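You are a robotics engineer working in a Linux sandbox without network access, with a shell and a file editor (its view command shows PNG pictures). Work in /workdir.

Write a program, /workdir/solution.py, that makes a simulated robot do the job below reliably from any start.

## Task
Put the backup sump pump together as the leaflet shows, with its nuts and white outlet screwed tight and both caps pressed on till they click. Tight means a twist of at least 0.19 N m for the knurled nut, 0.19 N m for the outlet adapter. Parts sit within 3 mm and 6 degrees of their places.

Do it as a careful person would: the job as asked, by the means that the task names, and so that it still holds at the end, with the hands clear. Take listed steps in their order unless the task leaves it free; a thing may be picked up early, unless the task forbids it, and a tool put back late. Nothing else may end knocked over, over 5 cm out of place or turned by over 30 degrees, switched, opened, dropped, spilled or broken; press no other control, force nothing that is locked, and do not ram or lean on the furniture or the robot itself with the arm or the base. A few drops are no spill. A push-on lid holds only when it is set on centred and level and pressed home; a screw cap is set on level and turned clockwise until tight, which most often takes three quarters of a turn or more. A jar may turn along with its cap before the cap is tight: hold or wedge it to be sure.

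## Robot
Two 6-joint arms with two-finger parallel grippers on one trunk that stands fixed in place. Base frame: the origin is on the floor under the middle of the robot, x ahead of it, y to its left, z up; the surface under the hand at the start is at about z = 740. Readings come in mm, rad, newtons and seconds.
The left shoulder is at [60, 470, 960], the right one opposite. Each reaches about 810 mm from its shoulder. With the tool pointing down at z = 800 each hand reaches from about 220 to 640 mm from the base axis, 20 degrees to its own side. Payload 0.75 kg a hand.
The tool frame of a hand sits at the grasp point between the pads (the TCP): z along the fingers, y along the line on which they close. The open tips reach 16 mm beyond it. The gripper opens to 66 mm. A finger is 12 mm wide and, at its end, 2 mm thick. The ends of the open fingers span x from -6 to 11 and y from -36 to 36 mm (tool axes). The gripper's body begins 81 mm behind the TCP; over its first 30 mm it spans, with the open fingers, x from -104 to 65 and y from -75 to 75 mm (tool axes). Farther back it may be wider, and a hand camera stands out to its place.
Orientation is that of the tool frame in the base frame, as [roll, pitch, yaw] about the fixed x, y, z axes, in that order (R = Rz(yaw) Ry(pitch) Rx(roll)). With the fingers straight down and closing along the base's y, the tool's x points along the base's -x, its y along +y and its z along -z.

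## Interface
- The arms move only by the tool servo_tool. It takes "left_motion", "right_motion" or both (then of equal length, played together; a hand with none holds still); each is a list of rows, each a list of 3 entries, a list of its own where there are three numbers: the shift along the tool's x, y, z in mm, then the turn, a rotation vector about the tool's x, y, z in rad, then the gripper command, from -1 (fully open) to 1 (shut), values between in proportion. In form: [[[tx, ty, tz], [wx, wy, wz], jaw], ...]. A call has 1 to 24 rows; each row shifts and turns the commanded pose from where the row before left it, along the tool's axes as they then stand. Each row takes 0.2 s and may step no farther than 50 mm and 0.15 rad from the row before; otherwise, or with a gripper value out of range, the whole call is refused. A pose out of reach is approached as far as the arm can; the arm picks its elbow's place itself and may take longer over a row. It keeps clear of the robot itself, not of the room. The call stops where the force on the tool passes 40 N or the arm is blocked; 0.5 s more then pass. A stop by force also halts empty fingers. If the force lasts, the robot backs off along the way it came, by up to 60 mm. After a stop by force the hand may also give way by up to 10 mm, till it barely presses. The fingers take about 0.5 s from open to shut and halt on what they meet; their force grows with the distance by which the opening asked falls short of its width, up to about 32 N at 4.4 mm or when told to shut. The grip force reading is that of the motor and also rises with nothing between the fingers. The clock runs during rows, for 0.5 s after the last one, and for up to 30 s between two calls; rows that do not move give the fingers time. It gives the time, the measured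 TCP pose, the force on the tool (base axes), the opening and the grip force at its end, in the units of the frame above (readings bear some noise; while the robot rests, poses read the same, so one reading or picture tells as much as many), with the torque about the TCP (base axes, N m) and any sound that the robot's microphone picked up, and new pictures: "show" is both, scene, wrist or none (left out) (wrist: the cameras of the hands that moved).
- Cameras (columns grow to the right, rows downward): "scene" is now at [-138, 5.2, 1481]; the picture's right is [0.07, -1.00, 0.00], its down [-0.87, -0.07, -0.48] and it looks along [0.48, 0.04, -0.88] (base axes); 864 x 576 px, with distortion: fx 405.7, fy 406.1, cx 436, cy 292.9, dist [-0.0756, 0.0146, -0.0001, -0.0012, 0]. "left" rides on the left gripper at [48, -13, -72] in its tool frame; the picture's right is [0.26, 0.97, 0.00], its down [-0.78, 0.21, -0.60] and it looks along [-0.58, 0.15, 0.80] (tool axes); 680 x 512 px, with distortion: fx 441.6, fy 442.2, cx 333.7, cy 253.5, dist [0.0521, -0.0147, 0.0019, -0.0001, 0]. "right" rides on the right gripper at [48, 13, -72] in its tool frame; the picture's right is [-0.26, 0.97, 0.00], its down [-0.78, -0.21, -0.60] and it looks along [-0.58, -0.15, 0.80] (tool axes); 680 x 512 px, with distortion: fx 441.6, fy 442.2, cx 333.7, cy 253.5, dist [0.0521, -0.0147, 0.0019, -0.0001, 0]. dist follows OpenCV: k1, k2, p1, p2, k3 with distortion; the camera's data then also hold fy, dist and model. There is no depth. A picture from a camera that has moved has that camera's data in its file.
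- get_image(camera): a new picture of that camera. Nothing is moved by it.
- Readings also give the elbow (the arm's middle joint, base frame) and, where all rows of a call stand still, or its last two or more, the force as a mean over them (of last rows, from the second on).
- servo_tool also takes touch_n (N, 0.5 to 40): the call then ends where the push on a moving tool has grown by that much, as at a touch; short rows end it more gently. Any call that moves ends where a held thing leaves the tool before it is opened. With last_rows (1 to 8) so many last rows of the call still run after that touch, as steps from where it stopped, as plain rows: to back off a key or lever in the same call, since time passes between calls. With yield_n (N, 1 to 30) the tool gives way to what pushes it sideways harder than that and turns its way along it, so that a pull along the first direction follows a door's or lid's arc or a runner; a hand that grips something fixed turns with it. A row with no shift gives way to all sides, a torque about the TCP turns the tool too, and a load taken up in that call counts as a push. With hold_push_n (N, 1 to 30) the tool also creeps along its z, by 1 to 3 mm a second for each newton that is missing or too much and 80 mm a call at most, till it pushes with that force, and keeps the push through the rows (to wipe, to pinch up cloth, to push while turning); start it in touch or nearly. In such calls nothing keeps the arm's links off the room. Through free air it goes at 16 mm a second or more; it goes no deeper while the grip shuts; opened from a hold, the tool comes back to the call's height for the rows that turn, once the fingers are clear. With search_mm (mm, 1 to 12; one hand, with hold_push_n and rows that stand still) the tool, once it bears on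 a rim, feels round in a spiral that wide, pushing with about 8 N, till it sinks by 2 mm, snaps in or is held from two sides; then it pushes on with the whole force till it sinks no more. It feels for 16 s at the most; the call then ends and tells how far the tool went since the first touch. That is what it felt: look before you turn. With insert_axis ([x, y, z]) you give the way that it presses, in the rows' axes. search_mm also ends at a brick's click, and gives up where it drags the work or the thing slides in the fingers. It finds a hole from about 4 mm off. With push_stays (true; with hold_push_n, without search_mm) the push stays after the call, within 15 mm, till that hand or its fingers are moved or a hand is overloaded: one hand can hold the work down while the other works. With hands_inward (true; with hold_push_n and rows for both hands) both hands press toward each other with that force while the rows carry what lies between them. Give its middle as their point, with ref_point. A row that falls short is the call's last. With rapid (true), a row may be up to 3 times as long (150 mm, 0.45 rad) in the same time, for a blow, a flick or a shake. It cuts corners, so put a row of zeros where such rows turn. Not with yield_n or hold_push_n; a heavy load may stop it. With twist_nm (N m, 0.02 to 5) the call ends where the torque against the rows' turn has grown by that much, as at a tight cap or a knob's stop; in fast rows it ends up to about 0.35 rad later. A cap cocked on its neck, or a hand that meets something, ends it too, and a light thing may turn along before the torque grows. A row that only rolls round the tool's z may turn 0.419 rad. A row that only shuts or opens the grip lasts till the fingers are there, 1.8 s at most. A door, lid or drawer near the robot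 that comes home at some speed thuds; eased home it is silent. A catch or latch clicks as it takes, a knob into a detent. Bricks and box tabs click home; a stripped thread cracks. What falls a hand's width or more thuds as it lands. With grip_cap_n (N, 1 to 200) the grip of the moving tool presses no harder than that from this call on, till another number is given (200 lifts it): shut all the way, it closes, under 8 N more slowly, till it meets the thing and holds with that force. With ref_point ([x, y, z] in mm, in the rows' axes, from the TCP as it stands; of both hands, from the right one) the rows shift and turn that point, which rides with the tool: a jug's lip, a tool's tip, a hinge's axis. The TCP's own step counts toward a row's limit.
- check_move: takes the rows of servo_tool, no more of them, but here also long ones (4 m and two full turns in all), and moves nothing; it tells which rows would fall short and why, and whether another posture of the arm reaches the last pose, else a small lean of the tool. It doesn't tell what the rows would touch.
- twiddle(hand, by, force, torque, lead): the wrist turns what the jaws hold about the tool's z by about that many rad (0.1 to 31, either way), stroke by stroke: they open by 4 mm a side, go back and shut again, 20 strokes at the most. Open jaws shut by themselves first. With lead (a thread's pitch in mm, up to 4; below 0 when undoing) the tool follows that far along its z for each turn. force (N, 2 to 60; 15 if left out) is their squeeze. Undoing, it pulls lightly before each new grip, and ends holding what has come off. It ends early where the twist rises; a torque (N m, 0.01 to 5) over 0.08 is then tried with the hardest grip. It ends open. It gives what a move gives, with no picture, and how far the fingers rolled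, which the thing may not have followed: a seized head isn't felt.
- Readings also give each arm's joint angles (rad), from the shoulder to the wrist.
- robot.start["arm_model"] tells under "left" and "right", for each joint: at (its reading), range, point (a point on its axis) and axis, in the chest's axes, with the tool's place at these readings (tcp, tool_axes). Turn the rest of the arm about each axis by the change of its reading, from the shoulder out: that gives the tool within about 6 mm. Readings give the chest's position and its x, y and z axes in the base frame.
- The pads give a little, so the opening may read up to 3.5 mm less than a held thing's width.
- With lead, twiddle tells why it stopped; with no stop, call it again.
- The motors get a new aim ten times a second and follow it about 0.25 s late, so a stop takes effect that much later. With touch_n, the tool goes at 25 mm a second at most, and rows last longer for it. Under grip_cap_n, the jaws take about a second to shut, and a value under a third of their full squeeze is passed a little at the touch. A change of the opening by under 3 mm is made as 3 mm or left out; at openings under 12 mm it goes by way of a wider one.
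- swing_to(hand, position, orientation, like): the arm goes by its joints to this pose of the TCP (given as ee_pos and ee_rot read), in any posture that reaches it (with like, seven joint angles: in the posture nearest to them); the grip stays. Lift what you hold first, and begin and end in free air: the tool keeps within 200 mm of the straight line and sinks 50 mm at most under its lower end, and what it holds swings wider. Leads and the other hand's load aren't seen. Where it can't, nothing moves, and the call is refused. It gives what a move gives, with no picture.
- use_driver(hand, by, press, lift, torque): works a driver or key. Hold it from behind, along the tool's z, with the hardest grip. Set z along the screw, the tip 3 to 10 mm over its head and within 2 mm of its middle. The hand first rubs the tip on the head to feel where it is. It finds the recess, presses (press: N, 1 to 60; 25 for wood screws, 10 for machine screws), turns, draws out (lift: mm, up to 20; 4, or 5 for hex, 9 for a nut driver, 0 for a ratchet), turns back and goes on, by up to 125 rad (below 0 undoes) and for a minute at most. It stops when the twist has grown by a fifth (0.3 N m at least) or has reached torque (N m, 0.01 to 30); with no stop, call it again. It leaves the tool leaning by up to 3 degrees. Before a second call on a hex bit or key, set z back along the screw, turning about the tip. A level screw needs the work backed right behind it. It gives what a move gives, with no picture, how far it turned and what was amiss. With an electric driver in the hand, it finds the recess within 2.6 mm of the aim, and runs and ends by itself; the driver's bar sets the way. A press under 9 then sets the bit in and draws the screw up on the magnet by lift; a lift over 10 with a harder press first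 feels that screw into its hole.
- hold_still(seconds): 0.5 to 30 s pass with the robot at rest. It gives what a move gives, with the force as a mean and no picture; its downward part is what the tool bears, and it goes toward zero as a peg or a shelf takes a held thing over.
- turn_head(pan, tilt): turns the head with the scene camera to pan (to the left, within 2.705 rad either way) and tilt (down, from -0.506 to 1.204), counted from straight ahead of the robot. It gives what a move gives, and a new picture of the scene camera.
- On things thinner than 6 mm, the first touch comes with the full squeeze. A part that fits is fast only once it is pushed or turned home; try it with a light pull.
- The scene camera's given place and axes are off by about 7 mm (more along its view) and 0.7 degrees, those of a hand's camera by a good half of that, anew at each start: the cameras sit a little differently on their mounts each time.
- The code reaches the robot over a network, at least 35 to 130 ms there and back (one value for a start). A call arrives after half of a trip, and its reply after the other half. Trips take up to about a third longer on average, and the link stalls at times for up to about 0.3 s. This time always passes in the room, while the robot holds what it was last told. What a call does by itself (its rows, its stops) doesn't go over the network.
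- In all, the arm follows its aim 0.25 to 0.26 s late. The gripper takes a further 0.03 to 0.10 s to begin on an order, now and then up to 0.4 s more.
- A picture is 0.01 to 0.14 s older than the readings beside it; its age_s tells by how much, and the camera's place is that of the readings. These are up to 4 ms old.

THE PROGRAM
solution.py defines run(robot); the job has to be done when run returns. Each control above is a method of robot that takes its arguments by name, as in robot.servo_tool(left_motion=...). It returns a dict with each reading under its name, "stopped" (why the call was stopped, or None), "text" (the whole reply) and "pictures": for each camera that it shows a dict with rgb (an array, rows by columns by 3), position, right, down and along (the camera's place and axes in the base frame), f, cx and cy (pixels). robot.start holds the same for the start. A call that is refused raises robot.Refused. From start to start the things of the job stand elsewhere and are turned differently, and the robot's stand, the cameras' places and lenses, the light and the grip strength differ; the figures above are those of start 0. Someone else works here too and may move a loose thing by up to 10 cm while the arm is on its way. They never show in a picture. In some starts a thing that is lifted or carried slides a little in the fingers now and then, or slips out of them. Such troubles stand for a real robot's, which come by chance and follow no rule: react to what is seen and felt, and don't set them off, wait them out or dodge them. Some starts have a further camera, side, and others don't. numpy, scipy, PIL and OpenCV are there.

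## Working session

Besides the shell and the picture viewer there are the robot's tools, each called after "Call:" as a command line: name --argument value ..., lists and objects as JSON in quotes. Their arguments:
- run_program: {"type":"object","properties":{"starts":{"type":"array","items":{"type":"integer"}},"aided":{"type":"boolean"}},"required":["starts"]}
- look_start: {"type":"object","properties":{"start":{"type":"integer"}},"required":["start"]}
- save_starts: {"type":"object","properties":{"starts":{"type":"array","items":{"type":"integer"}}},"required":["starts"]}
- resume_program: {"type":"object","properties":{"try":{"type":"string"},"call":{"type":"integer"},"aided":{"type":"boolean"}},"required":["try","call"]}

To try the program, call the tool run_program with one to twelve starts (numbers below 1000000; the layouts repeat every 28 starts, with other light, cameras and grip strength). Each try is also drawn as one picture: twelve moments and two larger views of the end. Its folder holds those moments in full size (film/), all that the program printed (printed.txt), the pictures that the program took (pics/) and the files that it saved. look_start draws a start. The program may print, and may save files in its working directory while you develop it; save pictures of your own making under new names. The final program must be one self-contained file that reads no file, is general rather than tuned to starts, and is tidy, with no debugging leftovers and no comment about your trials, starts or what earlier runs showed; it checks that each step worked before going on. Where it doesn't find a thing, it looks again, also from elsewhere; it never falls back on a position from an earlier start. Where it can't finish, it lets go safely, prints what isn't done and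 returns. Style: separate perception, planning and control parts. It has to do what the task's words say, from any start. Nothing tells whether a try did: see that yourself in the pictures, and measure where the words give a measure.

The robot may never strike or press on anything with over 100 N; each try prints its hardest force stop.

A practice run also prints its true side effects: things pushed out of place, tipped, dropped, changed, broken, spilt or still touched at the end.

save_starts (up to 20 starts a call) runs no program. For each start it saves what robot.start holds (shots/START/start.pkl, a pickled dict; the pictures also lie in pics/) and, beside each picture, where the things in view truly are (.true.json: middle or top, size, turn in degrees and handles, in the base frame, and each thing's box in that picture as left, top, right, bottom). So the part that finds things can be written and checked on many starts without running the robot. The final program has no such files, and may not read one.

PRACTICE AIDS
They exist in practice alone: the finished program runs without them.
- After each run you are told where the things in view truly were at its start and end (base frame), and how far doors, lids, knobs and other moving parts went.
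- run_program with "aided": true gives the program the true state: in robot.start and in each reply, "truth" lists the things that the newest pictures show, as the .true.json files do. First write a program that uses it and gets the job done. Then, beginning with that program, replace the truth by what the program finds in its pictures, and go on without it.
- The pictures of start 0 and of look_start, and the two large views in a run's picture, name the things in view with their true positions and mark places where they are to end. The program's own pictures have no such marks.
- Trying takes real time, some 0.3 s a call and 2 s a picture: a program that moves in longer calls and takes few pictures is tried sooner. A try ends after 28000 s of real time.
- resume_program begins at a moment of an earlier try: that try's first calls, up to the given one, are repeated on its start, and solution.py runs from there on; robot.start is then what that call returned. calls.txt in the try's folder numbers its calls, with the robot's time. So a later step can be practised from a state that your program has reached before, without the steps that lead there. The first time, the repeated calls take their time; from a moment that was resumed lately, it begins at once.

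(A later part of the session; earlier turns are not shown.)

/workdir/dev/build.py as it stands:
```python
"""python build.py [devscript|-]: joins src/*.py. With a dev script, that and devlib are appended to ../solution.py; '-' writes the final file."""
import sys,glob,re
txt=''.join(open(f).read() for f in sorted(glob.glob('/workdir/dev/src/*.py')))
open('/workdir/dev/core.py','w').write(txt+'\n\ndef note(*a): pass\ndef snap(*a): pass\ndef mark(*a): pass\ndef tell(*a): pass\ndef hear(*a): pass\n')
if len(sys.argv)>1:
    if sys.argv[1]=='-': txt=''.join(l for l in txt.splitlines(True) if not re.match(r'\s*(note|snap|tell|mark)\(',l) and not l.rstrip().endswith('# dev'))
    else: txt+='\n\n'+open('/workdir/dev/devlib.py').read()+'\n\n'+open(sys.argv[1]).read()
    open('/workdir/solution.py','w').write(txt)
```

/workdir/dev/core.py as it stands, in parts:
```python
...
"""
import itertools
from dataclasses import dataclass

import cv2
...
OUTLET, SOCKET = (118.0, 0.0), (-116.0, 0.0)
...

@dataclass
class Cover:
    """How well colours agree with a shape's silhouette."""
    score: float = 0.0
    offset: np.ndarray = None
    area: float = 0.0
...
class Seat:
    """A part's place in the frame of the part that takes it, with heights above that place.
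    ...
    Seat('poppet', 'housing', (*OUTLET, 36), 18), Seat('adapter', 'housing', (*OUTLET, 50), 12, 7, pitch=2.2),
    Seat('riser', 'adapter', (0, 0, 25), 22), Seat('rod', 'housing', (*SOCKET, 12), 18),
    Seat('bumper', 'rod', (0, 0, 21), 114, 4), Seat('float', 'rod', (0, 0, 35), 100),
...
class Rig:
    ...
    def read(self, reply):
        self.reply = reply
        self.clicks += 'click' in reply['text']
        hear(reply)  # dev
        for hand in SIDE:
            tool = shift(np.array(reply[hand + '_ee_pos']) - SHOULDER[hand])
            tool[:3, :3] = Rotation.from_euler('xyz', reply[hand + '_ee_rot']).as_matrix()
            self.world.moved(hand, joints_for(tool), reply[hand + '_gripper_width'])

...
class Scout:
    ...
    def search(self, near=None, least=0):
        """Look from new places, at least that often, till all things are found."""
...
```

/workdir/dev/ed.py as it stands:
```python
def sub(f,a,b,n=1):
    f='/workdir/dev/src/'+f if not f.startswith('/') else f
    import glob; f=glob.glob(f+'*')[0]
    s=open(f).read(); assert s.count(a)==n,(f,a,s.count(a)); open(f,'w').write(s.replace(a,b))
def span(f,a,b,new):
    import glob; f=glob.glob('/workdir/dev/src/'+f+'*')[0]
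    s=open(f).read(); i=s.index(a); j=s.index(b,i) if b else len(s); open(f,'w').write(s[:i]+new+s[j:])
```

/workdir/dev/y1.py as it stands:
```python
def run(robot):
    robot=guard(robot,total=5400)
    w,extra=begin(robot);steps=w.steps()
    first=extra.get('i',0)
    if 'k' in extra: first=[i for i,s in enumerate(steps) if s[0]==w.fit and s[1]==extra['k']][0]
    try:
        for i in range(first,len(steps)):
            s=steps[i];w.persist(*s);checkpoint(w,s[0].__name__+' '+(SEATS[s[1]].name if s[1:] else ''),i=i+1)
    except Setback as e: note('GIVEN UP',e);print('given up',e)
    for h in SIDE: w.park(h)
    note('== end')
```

```bash
cd /workdir; W=200 dev/lg 039_start3 | grep -v -E ' pic |settle|  at |pump housing|pump motor|knurled' | cut -c1-190 | sed 's/foot \[[^]]*\]//' | head -220
```

```text
 950.6 [real 806] ===== poppet
 950.6 leg poppet right goal 2.27 goal [2.1 1.7] lean 10.0
 978.3   shut poppet 10.6 29.3
 980.1   in hand [-0.5  0.2 -0.8  0.8 -0.2 -0. ]
 984.4 SETBACK the housing is not seen where it should be
 986.9 search [] left 80.37 [501.5 313.6 945.6]
1005.2 search [] left 27.19 [ 225.8   37.6 1041.8]
1015.5 [real 860] ===== poppet
1040.1   lowered 9 [ 0.3 -0.1  8.3 -0.  -0.   0. ] [2.2, 2.9, 1.6]
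1040.1    TRUE check poppet in housing [118.3  -0.2  45. ]  tilt 1 yaw -36.0
1041.7   lowered -2.0 [ 0.6 -0.2 -1.1  0.  -0.2  0.1] [0.8, 1.0, 5.9]
1041.7    TRUE check poppet in housing [118.3  -0.2  36. ]  tilt 1 yaw -35.0
1044.2   rests [-0.1 -0.1 -0.2  0.4 -0.3  0. ]
1044.2    TRUE check poppet in housing [118.3  -0.2  36. ]  tilt 0 yaw -35.0
1045.7 [real 893] CHECKPOINT fit poppet call 444 1045.7_3640_-282
1045.7 [real 893] ===== adapter
1045.7 leg adapter right goal 0.23 goal [0.4 0. ] lean 0.0
1056.1   shut adapter 41.8 28.6
1057.9   in hand [ 0.1 -0.  -0.9 -0.2 -0.1  0.1]
1072.8   lowered 5 [-0.  -0.5  7.2 -0.1  0.1 -0.2] [-0.4, -0.8, 6.8]
1072.8    TRUE outlet adapter in housing [118.2   0.8  57. ]  tilt 0 yaw -36.0
1075.7   rests [   0.     0.     7.     0.    -0.  -111.9]
1075.7    TRUE outlet adapter in housing [118.2   0.8  57. ]  tilt 0 yaw -36.0
1075.7   strokes right 29 0.0
1087.6   stroke h 6.97 angle 139.16 w 41.8 twist 0.08 lag 0.10 F [7.5, 9.3, -3.4] off [ 0.1  1.2 45.3]
1092.3   stroke h 6.12 angle 139.24 w 41.8 twist 0.08 lag 0.07 F [10.6, 14.8, 0.1] off [-0.4 -0.5 40.4]
1097.2   stroke h 5.27 angle 139.52 w 41.4 twist 0.05 lag 0.07 F [8.1, 8.7, -0.1] off [ 0.1  0.8 41.5]
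1102.0   stroke h 4.42 angle 139.64 w 41.6 twist 0.06 lag 0.03 F [8.2, 12.2, -0.3] off [-0.   0.8 40.5]
1104.5    TRUE outlet adapter in housing [118.3  -0.2  53. ]  tilt 0 yaw 124.0
1107.4   stroke h 3.56 angle 139.24 w 41.8 twist 0.04 lag 0.08 F [0.1, 1.7, -2.9] off [-0.  -0.6 40.4]
1112.2   stroke h 2.71 angle 139.53 w 41.8 twist 0.04 lag 0.06 F [12.0, 15.8, 0.2] off [ 0.2  0.3 38.9]
1117.1   stroke h 1.86 angle 139.3 w 41.6 twist 0.08 lag 0.08 F [12.2, 16.2, -0.2] off [ 0.1 -0.4 38.1]
1121.3   stroke h 1.01 angle 22.87 w 41.4 twist 0.08 lag 0.02 F [-7.3, -8.6, -0.6] off [ 0.   0.1 38.2]
1122.7   stroke h 1.01 angle 46.14 w 41.4 twist 0.03 lag 0.02 F [-5.5, -9.1, 0.0] off [-0.1  0.3 38. ]
1124.2   stroke h 1.01 angle 69.12 w 41.4 twist 0.1 lag 0.10 F [9.9, 13.5, 0.9] off [ 0.   0.2 37.9]
1125.8   stroke h 1.01 angle 91.07 w 41.4 twist 0.32 lag 0.35 F [3.7, 4.8, -2.0] off [ 0.1  0.1 37.8]
1127.8    TRUE outlet adapter in housing [118.3  -0.2  50. ]  tilt 0 yaw -27.0
1130.5 [real 1026] CHECKPOINT fit adapter call 482 1130.5_3647_-250
1130.5 [real 1026] ===== tighten adapter 8
1130.5   strokes right 29 0.0
1136.6   stroke h 0.39 angle 4.42 w 41.6 twist 0.39 lag 0.41 F [3.8, 5.0, -4.1] off [-0.6 -0.2 38.3]
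1138.0    TRUE outlet adapter in housing [118.3  -0.2  50. ]  tilt 0 yaw -31.0
1140.8 [real 1039] CHECKPOINT fasten adapter call 488 1140.8_3647_-266
1140.8 [real 1039] ===== riser
1140.8 leg riser right goal 0.39 goal [0.5 0.2] lean 0.0
1152.0   shut riser 31.9 28.8
1153.7   in hand [ 1.   0.  -0.3 -0.2 -0.   0.4]
1168.7   lowered 13 [ 0.  -0.1 12.   0.2 -0.2 -0. ] [2.4, 2.4, 2.3]
1168.7    TRUE riser pipe in housing [118.3  -0.2  84. ]  tilt 1 yaw 151.0
1168.7    TRUE outlet adapter in housing [118.3  -0.2  50. ]  tilt 0 yaw -31.0
1170.5   lowered -2.0 [ 0.5 -0.2  3.  -0.3  0.  -0. ] [3.9, 5.5, 10.9]
1170.5    TRUE riser pipe in housing [117.3  -0.2  75. ]  tilt 0 yaw 151.0
1170.5    TRUE outlet adapter in housing [118.3  -0.2  50. ]  tilt 0 yaw -31.0
1172.1   press 4 F [1.3, 3.0, 16.3]  w 31.9 clicks 0
1173.3   press 8 F [-0.2, -0.3, 17.2]  w 31.9 clicks 0
1174.5   press 12 F [0.7, -0.6, 21.7]  w 31.9 clicks 0
1175.7   press 16 F [-3.3, -5.3, 20.8]  w 31.9 clicks 0
1179.6   rests [ 0.4 -0.   0.3  0.   0.2 -0. ]
1179.6    TRUE riser pipe in housing [117.2   0.8  75. ]  tilt 0 yaw 151.0
1179.6    TRUE outlet adapter in housing [118.3  -0.2  50. ]  tilt 0 yaw -31.0
1181.1 [real 1109] CHECKPOINT fit riser call 510 1181.1_3647_-234
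1181.1 [real 1109] ===== rod
1181.1 leg rod right hand 11.24 goal [ 0. inf] lean 45.0
1200.0   shut rod 6.8 29.2
1201.8   in hand [ 1.8 -0.3  0.2  0.2 -1.8 -0.1]
1201.8   meeting 2.93 (array([371.6,  -3.6, 939.4]), 12.393571511289304, 14.999999999999982)
1221.8   REGAINED rod
1227.2   shut rod 6.8 28.7
1238.5   in hand [ 0.1  0.  -1.  -0.1  0.4 -0.2]
1260.0   lowered 9 [-0.6 -0.1  9.8 -0.4 -0.3 -0.1] [2.2, -0.2, 3.2]
1260.0    TRUE float rod in housing [-115.3   -0.5   22. ]  tilt 0 yaw 78.0
1261.6   lowered -2.0 [-0.6 -0.5 -0.5 -0.3 -0.3  0. ] [0.6, -0.9, 1.8]
1261.6    TRUE float rod in housing [-116.3   -0.5   12. ]  tilt 0 yaw 78.0
1264.4   rests [-0.2  0.2 -1.2 -0.1  0.4  0. ]
1264.4    TRUE float rod in housing [-116.2   -1.5    8. ]  tilt 0 yaw 78.0
1265.9 [real 1200] CHECKPOINT fit rod call 544 1265.9_1975_-3708
1265.9 [real 1200] ===== bumper
1265.9 leg bumper right bench 9.71 goal [1.2 inf] lean 0.0
1285.9   shut bumper 20.5 29.3
1287.7   in hand [ 0.5  0.1  0.   0.1 -0.2 -0.1]
1298.8 leg bumper left goal 3.22 goal [1.2 inf] lean 27.0
1323.3   shut bumper 20.9 29.4
1325.1   in hand [ 0.5 -0.  -0.6  0.  -0.5 -0.1]
1345.5   lowered 105 [ -0.7  -0.9 103.9  -0.1  -0.   -0.4] [-2.8, 0.4, 0.3]
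1345.5    TRUE float rod in housing [-116.2   -1.5    8.5]  tilt 1 yaw 78.0
1345.5    TRUE float bumper in housing [-116.1   -2.5  136. ]  tilt 2 yaw 6.0
1350.1   lowered 2 [ 0.2  0.1  6.8  1.3 -0.  -0.7] [0.5, 0.8, 3.6]
1350.1    TRUE float rod in housing [-115.3   -0.5    8.5]  tilt 1 yaw 78.0
1350.1    TRUE float bumper in housing [-115.3   -0.5   34. ]  tilt 2 yaw 5.0
1351.8   press 4 F [2.4, -3.0, 4.0]  w 20.9 clicks 0
1353.0   press 8 F [3.6, -4.8, 9.9]  w 20.9 clicks 0
1354.2   press 12 F [1.8, -5.4, 14.0]  w 20.9 clicks 0
1355.4   press 16 F [6.0, -7.5, 19.7]  w 20.9 clicks 0
1358.6   rests [-0.2  0.   2.   0.3 -0.2  0. ]
1358.6    TRUE float rod in housing [-116.3   -0.5    8. ]  tilt 0 yaw 76.0
1358.6    TRUE float bumper in housing [-115.3   -0.5   30. ]  tilt 0 yaw 5.0
1360.1 [real 1308] CHECKPOINT fit bumper call 581 1360.1_2022_-3699
1360.1 [real 1308] ===== float
1360.1 leg float right bench 5.87 goal [ 0. inf] lean 10.0
1385.5   shut float 46.6 29.2
1387.3   in hand [0.  0.1 0.2 0.1 0.2 0.3]
1402.0 leg float left goal 0.08 goal [ 0. inf] lean 0.0
1426.6   shut float 46.4 29.5
1428.4   in hand [ 0.1  0.  -0.8  0.3  0.  -0.1]
1440.6   lowered 91 [-1.   0.1 92.6  0.   0.1  0. ] [0.8, -0.7, 3.9]
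1440.6    TRUE float rod in housing [-115.3   -0.5    8. ]  tilt 0 yaw 76.0
1440.6    TRUE float in housing [-114.3    0.6  134. ]  tilt 0 yaw -72.0
1445.0   lowered -2.0 [-1.1  0.1  2.1 -0.1 -0.5 -0.3] [0.1, 0.8, 12.0]
1445.0    TRUE float rod in housing [-114.3    0.6    8.5]  tilt 2 yaw 77.0
1445.0    TRUE float in housing [-114.3    0.6   44. ]  tilt 1 yaw -72.0
1446.5   press 4 F [-1.6, 1.2, 15.8]  w 46.4 clicks 0
1447.7   press 8 F [-0.3, -0.6, 18.7]  w 46.4 clicks 0
1448.9   press 12 F [-2.5, 1.5, 21.3]  w 46.4 clicks 0
1450.1   press 16 F [-3.9, 0.8, 22.2]  w 46.4 clicks 0
1453.9   rests [ 0.2  0.2  1.5 -0.1  0.   0. ]
1453.9    TRUE float rod in housing [-116.2   -1.5    8. ]  tilt 0 yaw 77.0
1453.9    TRUE float in housing [-115.3   -0.5   44. ]  tilt 0 yaw -71.0
1455.5 [real 1427] CHECKPOINT fit float call 618 1455.5_1957_-3691
1455.5 [real 1427] ===== cap
1455.5 leg cap left goal 0.44 goal [0.  1.1] lean 0.0
1473.0   shut cap 48.8 29.3
1474.8   in hand [-1.4 -0.1 -3.5 -0.   0.7  0.1]
1492.3   lowered 2 [-0.3  0.5  1.7 -0.2  0.2 -0.1] [0.7, -0.8, 3.4]
1492.3    TRUE terminal cap in housing [ -1.   -0.5 116. ]  tilt 1 yaw -173.0
1494.0   press 4 F [-5.0, 4.0, 6.9]  w 48.8 clicks 0
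1495.2   press 8 F [-4.4, 3.4, 11.2]  w 48.6 clicks 0
1496.4   press 12 F [1.1, -3.1, 16.8]  w 48.6 clicks 0
1497.6   HEARD heard: snap
1497.6   press 16 F [0.2, -1.6, 17.7]  w 48.8 clicks 0
1498.8   press 20 F [4.6, -5.2, 25.2]  w 48.8 clicks 0
1500.0   press 24 F [1.3, -2.8, 26.1]  w 48.8 clicks 0
1501.2   press 28 F [-2.4, -0.4, 28.4]  w 48.8 clicks 0
1502.6   stop stopped in row 3 (left hand): the force on the tool passed its limit at 40 N (the readings are from after the  F [5.0, -5.1, 4.3] M [0.12, 0.48, -0.07]
1503.4   anchor None [ 0.  -0.   0.1 -0.1 -0.1 -0. ] F [-4.6, 4.2, 0.0] M [-0.08, 0.09, 0.0]
1503.4   press 32 F [-4.6, 4.2, 0.0]  w 48.8 clicks 0
1505.6   rests [-0.2  0.1 -0.7 -0.3  1.3 -0. ]
1505.6    TRUE terminal cap in housing [ -1.   -0.5 114. ]  tilt 0 yaw -173.0
1507.3 [real 1524] CHECKPOINT fit cap call 646 1507.3_872_-3688
1507.3 [real 1524] ===== stop
1507.3 leg stop left goal 1.04 goal [ 0. inf] lean 15.0
1508.2   anchor None [ 0.  -0.   0.  -0.  -0.4  0.1] F [2.7, -3.2, 0.4] M [0.02, -0.02, 0.0]
1516.6   shut stop 19.8 28.7
1518.4   in hand [-0.1 -0.1 -0.   0.2  0.5  0.1]
1528.8   lowered 3 [ 0.1 -0.6  4.2 -0.1 -0.3 -0.2] [1.5, -1.9, 7.6]
1528.8    TRUE float rod in housing [-116.3   -0.5    7.5]  tilt 1 yaw 77.0
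1528.8    TRUE float stop in housing [-115.3   -0.5  134. ]  tilt 0 yaw 80.0
1530.2   lowered 2 [ 0.1 -0.6  4.1 -0.1 -0.3 -0.2] [-1.1, 0.4, 8.4]
1530.2    TRUE float rod in housing [-116.3   -0.5    8. ]  tilt 0 yaw 77.0
1530.2    TRUE float stop in housing [-115.3   -0.5  134. ]  tilt 0 yaw 80.0
1531.8   press 4 F [3.5, -2.2, 13.6]  w 19.8 clicks 0
1533.0   HEARD heard: snap
1533.0   press 8 F [2.9, -3.6, 16.8]  w 19.8 clicks 0
1534.2   press 12 F [2.2, -2.1, 18.5]  w 19.6 clicks 0
1535.4   press 16 F [-4.5, 3.6, 20.3]  w 19.1 clicks 0
1536.6   press 20 F [0.3, -1.5, 26.5]  w 19.1 clicks 0
1537.8   press 24 F [1.0, -2.2, 20.5]  w 18.7 clicks 0
1539.0   press 28 F [1.9, -2.3, 16.2]  w 15.6 clicks 0
1540.2   press 32 F [4.8, -4.4, 20.1]  w 15.6 clicks 0
1541.4   press 36 F [1.0, -0.7, 22.1]  w 15.4 clicks 0
1542.6   press 40 F [4.5, -4.8, 18.1]  w 13.2 clicks 0
1546.2   rests [-0.5 -0.4  1.9  0.3 -0.1 -0. ]
1546.2    TRUE float rod in housing [-116.2   -1.5    8. ]  tilt 0 yaw 71.0
1546.2    TRUE float stop in housing [-116.2   -1.5  133. ]  tilt 0 yaw 70.0
1547.7 [real 1624] CHECKPOINT fit stop call 671 1547.7_2000_-3689
1556.3 [real 1628] == end
```

View /workdir/runs/039_start3/film.png

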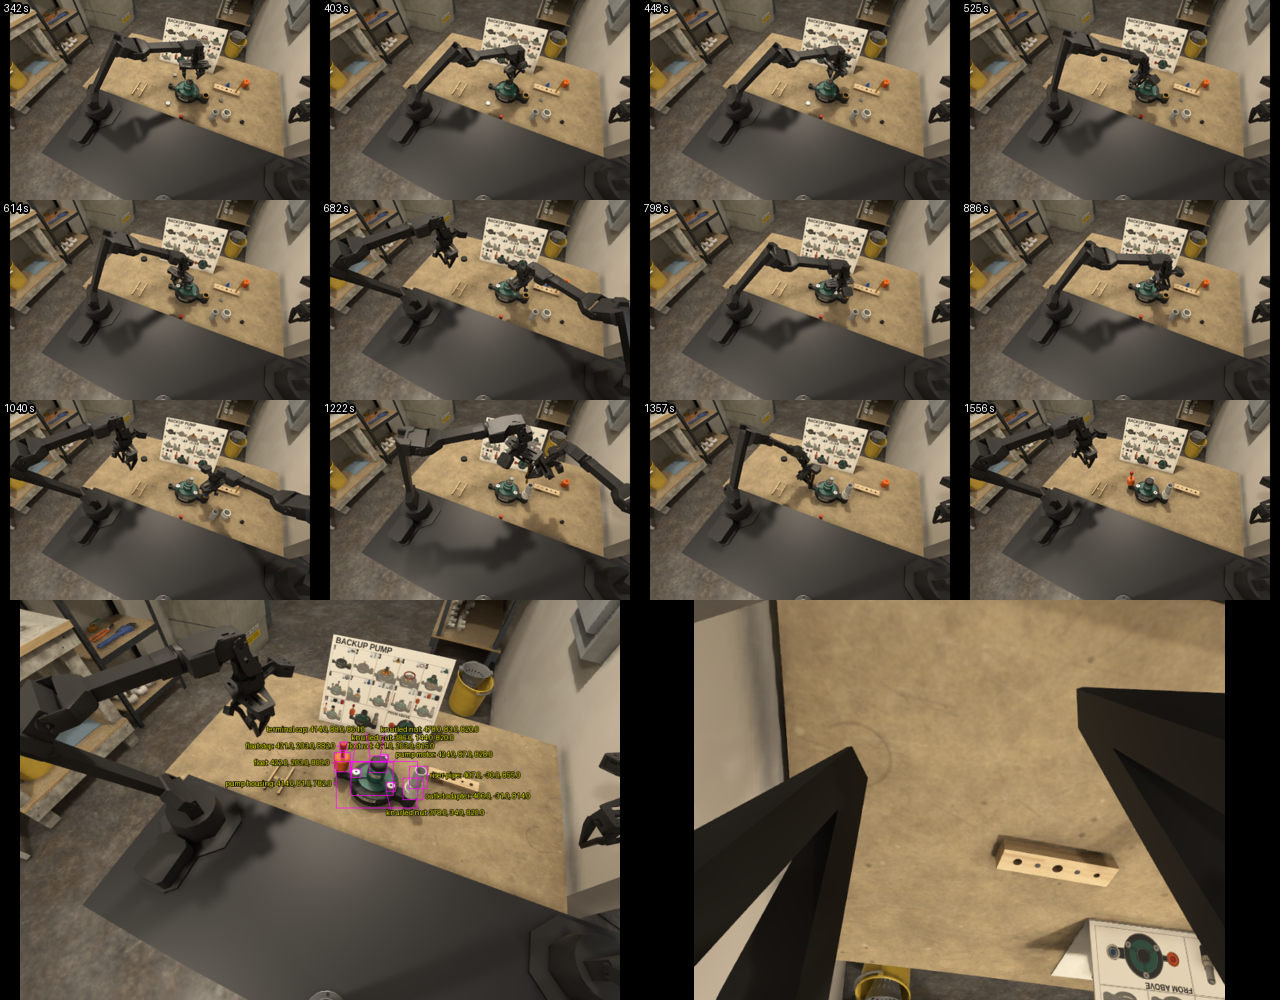

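```bash
cd /workdir/dev; cp -r src old/src_0500; python - <<'EOF'
from ed import *
span('50',"    Seat('riser', 'adapter'","]\n\n\n@dataclass\nclass Leg","""    Seat('riser', 'adapter', (0, 0, 25), 22), Seat('rod', 'housing', (*SOCKET, 8), 22),
    Seat('bumper', 'rod', (0, 0, 22), 113, 4), Seat('float', 'rod', (0, 0, 36), 99),
    Seat('cap', 'motor', (0, 0, 62), 11, 3, clicks=True), Seat('stop', 'rod', (0, 0, 125), 10, 2, clicks=True),
""")
sub('60',"self.clicks += 'click' in reply['text']","self.clicks += bool(re.search('heard:.*(snap|click)', reply['text']))")
sub('00',"import itertools\n","import itertools\nimport re\n")
EOF
python build.py y1.py; (OMP_NUM_THREADS=1 python t18.py all $(seq 0 13) > /tmp/a.txt &  OMP_NUM_THREADS=1 python t18.py all $(seq 14 27) > /tmp/b.txt; wait); cat /tmp/a.txt /tmp/b.txt; W=200 ./lg 039_start3 | grep -B3 -A3 'SETBACK'
```

```text
0 [445. -24.] -> [376.  64.]  [nut left 0.1] l127 l127 l127 l127 0.6s
     sha:r18=1 imp:l0=0 rin:l0=19 mot:l27=7 nut:r10=1(l115/0) nut:r40=3(l120/0) nut:l0=0(l105/0) pop:r40=5 ada:r40=3(l140/0) ris:r44=3 rod:r0=0 bum:r27=4 flo:r0=0 cap:l10=1 sto:r0=0 1s
1 [476.  40.] -> [418. 100.]  l134 l134 l134 0.2s
     sha:r27=3 imp:l0=0 rin:l0=19 mot:l44=6 nut:l0=0(l120/0) nut:r0>l0=0(l100/0) nut:r10=1(l120/0) pop:r0=2 ada:r0=1(r140/0) ris:r10=1 rod:r44H11 bum:l14=4 flo:l0=0 cap:l40=5 sto:l29=3 3s
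2 [524. 112.] -> [427. 160.]  [bumper left 0.8] l168 l167 l139 l139 0.6s
     sha:r48=5 imp:l0=0 rin:l0=19 mot:l10=2 nut:l27=2(l120/0) nut:l0=0(l100/0) nut:l18=1(l120/0) pop:l18=3 ada:r18=2(l140/0) ris:r18=3 rod:r44H11 bum:l14=4 flo:r0>l0=0 cap:l0=1 sto:r0>l0=0 3s
3 [414.  86.] -> [414.  86.]  0.0s
     sha:r27=2 imp:l0=0 rin:l0=19 mot:l29=4 nut:l0=1(l120/0) nut:r0>l0=0(l100/0) nut:l0=0(l120/0) pop:r10=2 ada:r0=0(r140/0) ris:r0=0 rod:r44H11 bum:r0>l27=3 flo:r18>l0=0 cap:l0=1 sto:l14=1 3s
4 [546. 139.] -> [494. 202.]  l119 l120 l148 0.2s
     sha:r44H42 imp:l0=0 rin:l0=19 mot:l18=3 nut:l40=3(l120/0) nut:l27=2(l100/0) nut:l34=3(l120/0) pop:r40=5 ada:l10=1(l140/0) ris:r44=3 rod:r44H11 bum:r0>l27=3 flo:r0>l0=0 cap:l0=1 sto:l27=2 4s
5 [516. 117.] -> [450. 168.]  [nut left 0.5] l142 l142 l142 0.5s
     sha:r44H42 imp:l0=0 rin:l0=19 mot:l18=3 nut:l34=3(l120/0) nut:l0=0(l100/0) nut:l0=0(l120/0) pop:r29=4 ada:r34=2(l140/0) ris:l18=1 rod:r44H11 bum:r0>l27=3 flo:r0>l0=0 cap:l27=3 sto:l34=3 4s
6 [513.  69.] -> [450. 125.]  [nut left 0.5] l138 l138 l138 0.5s
     sha:r44=4 imp:l0=0 rin:l0=19 mot:l27=7 nut:l18=2(l100/0) nut:l10=1(l120/0) nut:l0=0(l120/0) pop:INF!! ada:r0>l0=0(l140/0) ris:r0>l0=0 rod:r29=3 bum:l27=3 flo:r27=2 cap:l0=1 sto:l18=1 2s
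7 [526.  72.] -> [441. 145.]  l139 l139 l139 l139 0.3s
     sha:r40=5 imp:l0=0 rin:l0=19 mot:l14=14 nut:l0=0(l120/0) nut:l10=0(l100/0) nut:r27=2(l120/0) pop:r18=3 ada:r18=2(l140/0) ris:r18=1 rod:r44H11 bum:r27>l14=4 flo:r0>l0=0 cap:l0=1 sto:l34=3 3s
8 [505. 120.] -> [439. 172.]  [nut left 0.4] l141 l141 l141 0.5s
     sha:INF!! imp:l0=0 rin:l0=19 mot:l10=3 nut:l0=0(l120/0) nut:l34=3(l100/0) nut:r34=3(l120/0) pop:l10=2 ada:r27=2(l140/0) ris:r27=2 rod:r44H11 bum:INF!! flo:r0>l0=0 cap:l0=1 sto:l10=1 3s
9 [520. 141.] -> [470. 162.]  l144 l170 0.1s
     sha:r44H42 imp:l0=0 rin:l0=19 mot:l0=5 nut:l0=0(l100/0) nut:l0=0(l120/0) nut:l18=2(l120/0) pop:r0>l0=2 ada:l0=0(l140/0) ris:r0>l0=0 rod:r29=2 bum:r27=3 flo:r27=2 cap:l0=1 sto:l18=1 2s
10 [578.  56.] -> [404. 137.]  [bumper left 0.8] [nut left 0.0] [nut left 0.6] [nut left 0.4] l141 l141 l141 l167 l166 l164 l163 1.7s
     sha:r34=3 imp:l0=0 rin:l0=19 mot:l29=7 nut:l0=0(l120/0) nut:l14=1(l100/0) nut:l10=0(l120/0) pop:r10=2 ada:r10=1(l140/0) ris:l18=1 rod:r44H12 bum:l14=4 flo:r0>l10=1 cap:INF!! sto:r10>l0=0 3s
11 [510. 148.] -> [487. 164.]  l144 0.1s
     sha:r54H44 imp:l0=0 rin:l0=19 mot:l0=8 nut:l10=1(l120/0) nut:l0=0(l100/0) nut:l0=0(l120/0) pop:r27=4 ada:r40=3(l140/0) ris:l27=2 rod:r44H11 bum:r27>l27=3 flo:r0>l0=0 cap:l0=1 sto:r0>l0=0 4s
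12 [572.   9.] -> [481. 138.]  [nut left 0.0] [stop left 0.4] l112 l139 l165 l111 l113 l114 1.5s
     sha:r48=6 imp:l0=0 rin:l0=19 mot:l27=9 nut:r40=3(l100/0) nut:r40=5(l80/10) nut:l0=0(l120/0) pop:r0>l0=2 ada:r0>l0=0(l140/0) ris:r0>l0=0 rod:r29=2 bum:r27=3 flo:l27=1 cap:l27=3 sto:l18=2 2s
13 [522.  20.] -> [408.  33.]  [adapter right 0.2] r-159 r-132 l130 l156 l155 1.3s
     sha:r10=1 imp:l0=0 rin:l0=19 mot:l27=7 nut:l27=2(l120/0) nut:l0=0(l100/0) nut:r18=1(r100/0) pop:r18=3 ada:r0=0(r140/0) ris:r10=1 rod:r44=3 bum:r44=6 flo:r34=2 cap:l0=1 sto:r34=3 1s
14 [523.  28.] -> [430.  85.]  l136 l162 l135 l161 0.4s
     sha:r27=2 imp:l0=0 rin:l0=19 mot:l44=8 nut:l10=0(l120/0) nut:r44=4(l100/0) nut:r10=1(l120/0) pop:r40=5 ada:r0=1(r140/0) ris:r34=3 rod:r44H11 bum:l14=4 flo:r10>l0=0 cap:l0=1 sto:r0>l0=0 3s
15 [524.  93.] -> [453. 135.]  [nut left 0.0] l140 l140 l166 0.5s
     sha:r40=5 imp:l0=0 rin:l0=18 mot:l44=10 nut:l0=0(l120/0) nut:l0=0(l100/0) nut:l0=0(l120/0) pop:r18=3 ada:r18=2(l140/10) ris:r18=1 rod:r44H11 bum:l27=3 flo:r18>l0=0 cap:l0=1 sto:r0>l0=0 3s
16 [583. -45.] -> [382.  28.]  [nut left 0.4] [nut right 1.6] [nut left 0.2] [stop left 2.4] r-166 r-165 r-164 r-163 l127 l127 l127 l127 l153 4.0s
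     sha:r18=1 imp:l0=0 rin:l0=18 mot:l27=11 nut:r18=2(l80/10) nut:l0=0(l100/0) nut:l0=0(l120/0) pop:r0=2 ada:r14=1(r140/0) ris:r0=0 rod:r44=3 bum:r40>l34=4 flo:r29>l27=4 cap:INF!! sto:l0=0 2s
17 [509.  49.] -> [442.  96.]  l136 l136 l162 0.3s
     sha:r34=3 imp:l0=0 rin:l0=19 mot:l27=7 nut:l10=0(l120/0) nut:r0>l0=0(l100/0) nut:l0=0(l120/0) pop:r10=2 ada:r10=1(r140/0) ris:r10=1 rod:r44H11 bum:r40>l27=3 flo:r10>l18=1 cap:l0=1 sto:r0>l0=0 3s
18 [503.  95.] -> [457. 163.]  [bumper left 0.9] l113 l114 l142 0.5s
     sha:r44H42 imp:l18=1 rin:l0=19 mot:l18=3 nut:l18=1(l120/0) nut:l0=1(l100/0) nut:r34=2(l120/0) pop:l10=2 ada:r27=2(l140/0) ris:r29=2 rod:r44H11 bum:l14=4 flo:r40>l0=0 cap:l0=1 sto:l0=0 3s
19 [502.  87.] -> [432. 131.]  l139 l139 l165 0.2s
     sha:r40=4 imp:l0=0 rin:l0=19 mot:l14=13 nut:l0=1(l120/0) nut:l34=3(l100/0) nut:l0=0(l120/0) pop:r10=3 ada:r40=3(l140/0) ris:r18=1 rod:r44H11 bum:r0>l27=3 flo:r0>l0=0 cap:l0=1 sto:l0=0 3s
20 [595.  62.] -> [478. 156.]  l168 l167 l166 l113 l114 l115 0.4s
     sha:r44H42 imp:l0=0 rin:l0=19 mot:l27=7 nut:l10=1(l120/0) nut:l27=2(l100/0) nut:l0=0(l120/0) pop:INF!! ada:r27=2(l140/10) ris:r29=2 rod:r44H11 bum:r0>l27=3 flo:r10>l0=0 cap:l34=4 sto:l0=0 4s
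21 [603. 105.] -> [465. 130.]  [nut left 0.0] l172 l170 l169 l168 l167 0.6s
     sha:r44=4 imp:l0=0 rin:l0=19 mot:l27=8 nut:l10=0(l120/0) nut:r18>l0=0(l100/0) nut:l0=0(l120/0) pop:r18=3 ada:r27=2(l100/10) ris:r29=2 rod:r44H11 bum:l40=5 flo:r0>l0=0 cap:l10=2 sto:r0>l0=0 3s
22 [629. 106.] -> [480. 174.]  [nut left 0.2] [nut left 0.0] [nut left 0.0] l147 l147 l147 l173 l172 l144 1.2s
     sha:INF!! imp:l0=0 rin:l0=18 mot:l44=12 nut:l0=0(l120/0) nut:l0=0(l100/0) nut:l0=0(l120/0) pop:INF!! ada:r27=2(l140/0) ris:r44=3 rod:r44H12 bum:r18>l27=3 flo:r10>l27=2 cap:l34=4 sto:l18=2 3s
23 [518. 146.] -> [473. 178.]  [bumper left 1.1] l144 l144 0.4s
     sha:r44H42 imp:l0=0 rin:l0=19 mot:l18=3 nut:l0=0(l120/0) nut:l0=0(l100/0) nut:r40=3(l120/0) pop:l10=2 ada:r29=3(l140/0) ris:l18=1 rod:r44H11 bum:l44=4 flo:r10>l0=0 cap:l0=1 sto:r27>l0=0 4s
24 [449.  92.] -> [409. 131.]  l135 l135 0.2s
     sha:r34=4 imp:l27=2 rin:l0=19 mot:l29=5 nut:INF!!(l100/0) nut:l10=1(l120/0) nut:r44=3(l120/0) pop:l40=5 ada:r0>l0=0(l140/0) ris:r0>l10=0 rod:r29=2 bum:r27=3 flo:r27=2 cap:l0=1 sto:r27=2 2s
25 [484.  49.] -> [454.  95.]  l109 l136 0.2s
     sha:r34=3 imp:l0=0 rin:l0=19 mot:l44=8 nut:l10=1(l75/0) nut:r44=5(l100/0) nut:l0=1(l120/0) pop:r10=3 ada:r10=1(r140/10) ris:r14=1 rod:r44H11 bum:r34>l27=3 flo:r40>l0=0 cap:l0=1 sto:r0>l0=0 3s
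26 [583.  38.] -> [455.  84.]  [riser right 0.0] [nut left 0.0] l166 l165 l164 r-129 l108 l135 1.5s
     sha:r34=3 imp:l0=0 rin:l0=19 mot:l34=16 nut:l10=1(l75/10) nut:l0=0(l100/0) nut:l0=0(l120/0) pop:r54=7 ada:r10=1(r140/0) ris:r10=0 rod:r44H12 bum:r27>l14=4 flo:r0>l18=1 cap:l0=1 sto:r0>l0=0 3s
27 [485. 159.] -> [463. 176.]  l143 0.1s
     sha:l48=6 imp:l0=0 rin:l0=19 mot:l27=4 nut:l10=1(l120/0) nut:l0=0(l100/0) nut:l10=1(l120/0) pop:l10=2 ada:l0=1(l140/0) ris:r29=3 rod:r44H12 bum:r10>l27=3 flo:r0>l0=0 cap:l18=2 sto:r0>l0=0 3s
 980.1     pic 4 right seen poppet float | miss
 980.1   in hand [-0.5  0.2 -0.8  0.8 -0.2 -0. ]
 984.4     pic 5 right seen poppet nut motor rack | miss housing1
 984.4 SETBACK the housing is not seen where it should be
 986.9 search [] left 80.37 [501.5 313.6 945.6]
1005.2     pic 6 left seen housing motor nut nut riser adapter | miss
1005.2 search [] left 27.19 [ 225.8   37.6 1041.8]
```

```bash
cd /workdir; ls; ls dev dev/src; wc -l dev/src/*; cat dev/y1.py; cat dev/build.py
```

```text
dev
pics
runs
shots
solution.py
start0
view
dev:
__pycache__
arm0.py
ba.py
ba2.pkl
ba2.py
build.py
cams_008_start3.pkl
ck
core.py
devlib.py
dog.py
ed.py
errm.py
fitfinger.py
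geo.py
kin.py
lay.py
ld.py
lg
maps.py
mont.py
mounts.pkl
old
ov.py
posed.pkl
posed.py
shapes.py
src
t1.py
t10.py
t11.py
t12.py
t13.py
t14.py
t15.py
t16.py
t17.py
t18.py
t19.py
t2.py
t20.py
t21.py
t3.py
t4.py
t5.py
t6.py
t7.py
t8.py
t9.py
tones.pkl
topv.py
vis.py
x1.py
x2.py
x3.py
x4.py
x5.py
x6.py
x7.py
x8.py
y1.py
y2.py
y3.py

dev/src:
00_head.py
10_geometry.py
20_parts.py
30_vision.py
40_world.py
45_bench.py
50_plan.py
60_control.py
70_skills.py
80_job.py
    15 dev/src/00_head.py
   181 dev/src/10_geometry.py
   151 dev/src/20_parts.py
   315 dev/src/30_vision.py
   288 dev/src/40_world.py
   185 dev/src/45_bench.py
   447 dev/src/50_plan.py
   135 dev/src/60_control.py
   276 dev/src/70_skills.py
   268 dev/src/80_job.py
  2261 total
def run(robot):
    robot=guard(robot,total=5400)
    w,extra=begin(robot);steps=w.steps()
    first=extra.get('i',0)
    if 'k' in extra: first=[i for i,s in enumerate(steps) if s[0]==w.fit and s[1]==extra['k']][0]
    try:
        for i in range(first,len(steps)):
            s=steps[i];w.persist(*s);checkpoint(w,s[0].__name__+' '+(SEATS[s[1]].name if s[1:] else ''),i=i+1)
    except Setback as e: note('GIVEN UP',e);print('given up',e)
    for h in SIDE: w.park(h)
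    note('== end')
"""python build.py [devscript|-]: joins src/*.py. With a dev script, that and devlib are appended to ../solution.py; '-' writes the final file."""
import sys,glob,re
txt=''.join(open(f).read() for f in sorted(glob.glob('/workdir/dev/src/*.py')))
open('/workdir/dev/core.py','w').write(txt+'\n\ndef note(*a): pass\ndef snap(*a): pass\ndef mark(*a): pass\ndef tell(*a): pass\ndef hear(*a): pass\n')
if len(sys.argv)>1:
    if sys.argv[1]=='-': txt=''.join(l for l in txt.splitlines(True) if not re.match(r'\s*(note|snap|tell|mark)\(',l) and not l.rstrip().endswith('# dev'))
    else: txt+='\n\n'+open('/workdir/dev/devlib.py').read()+'\n\n'+open(sys.argv[1]).read()
    open('/workdir/solution.py','w').write(txt)
```

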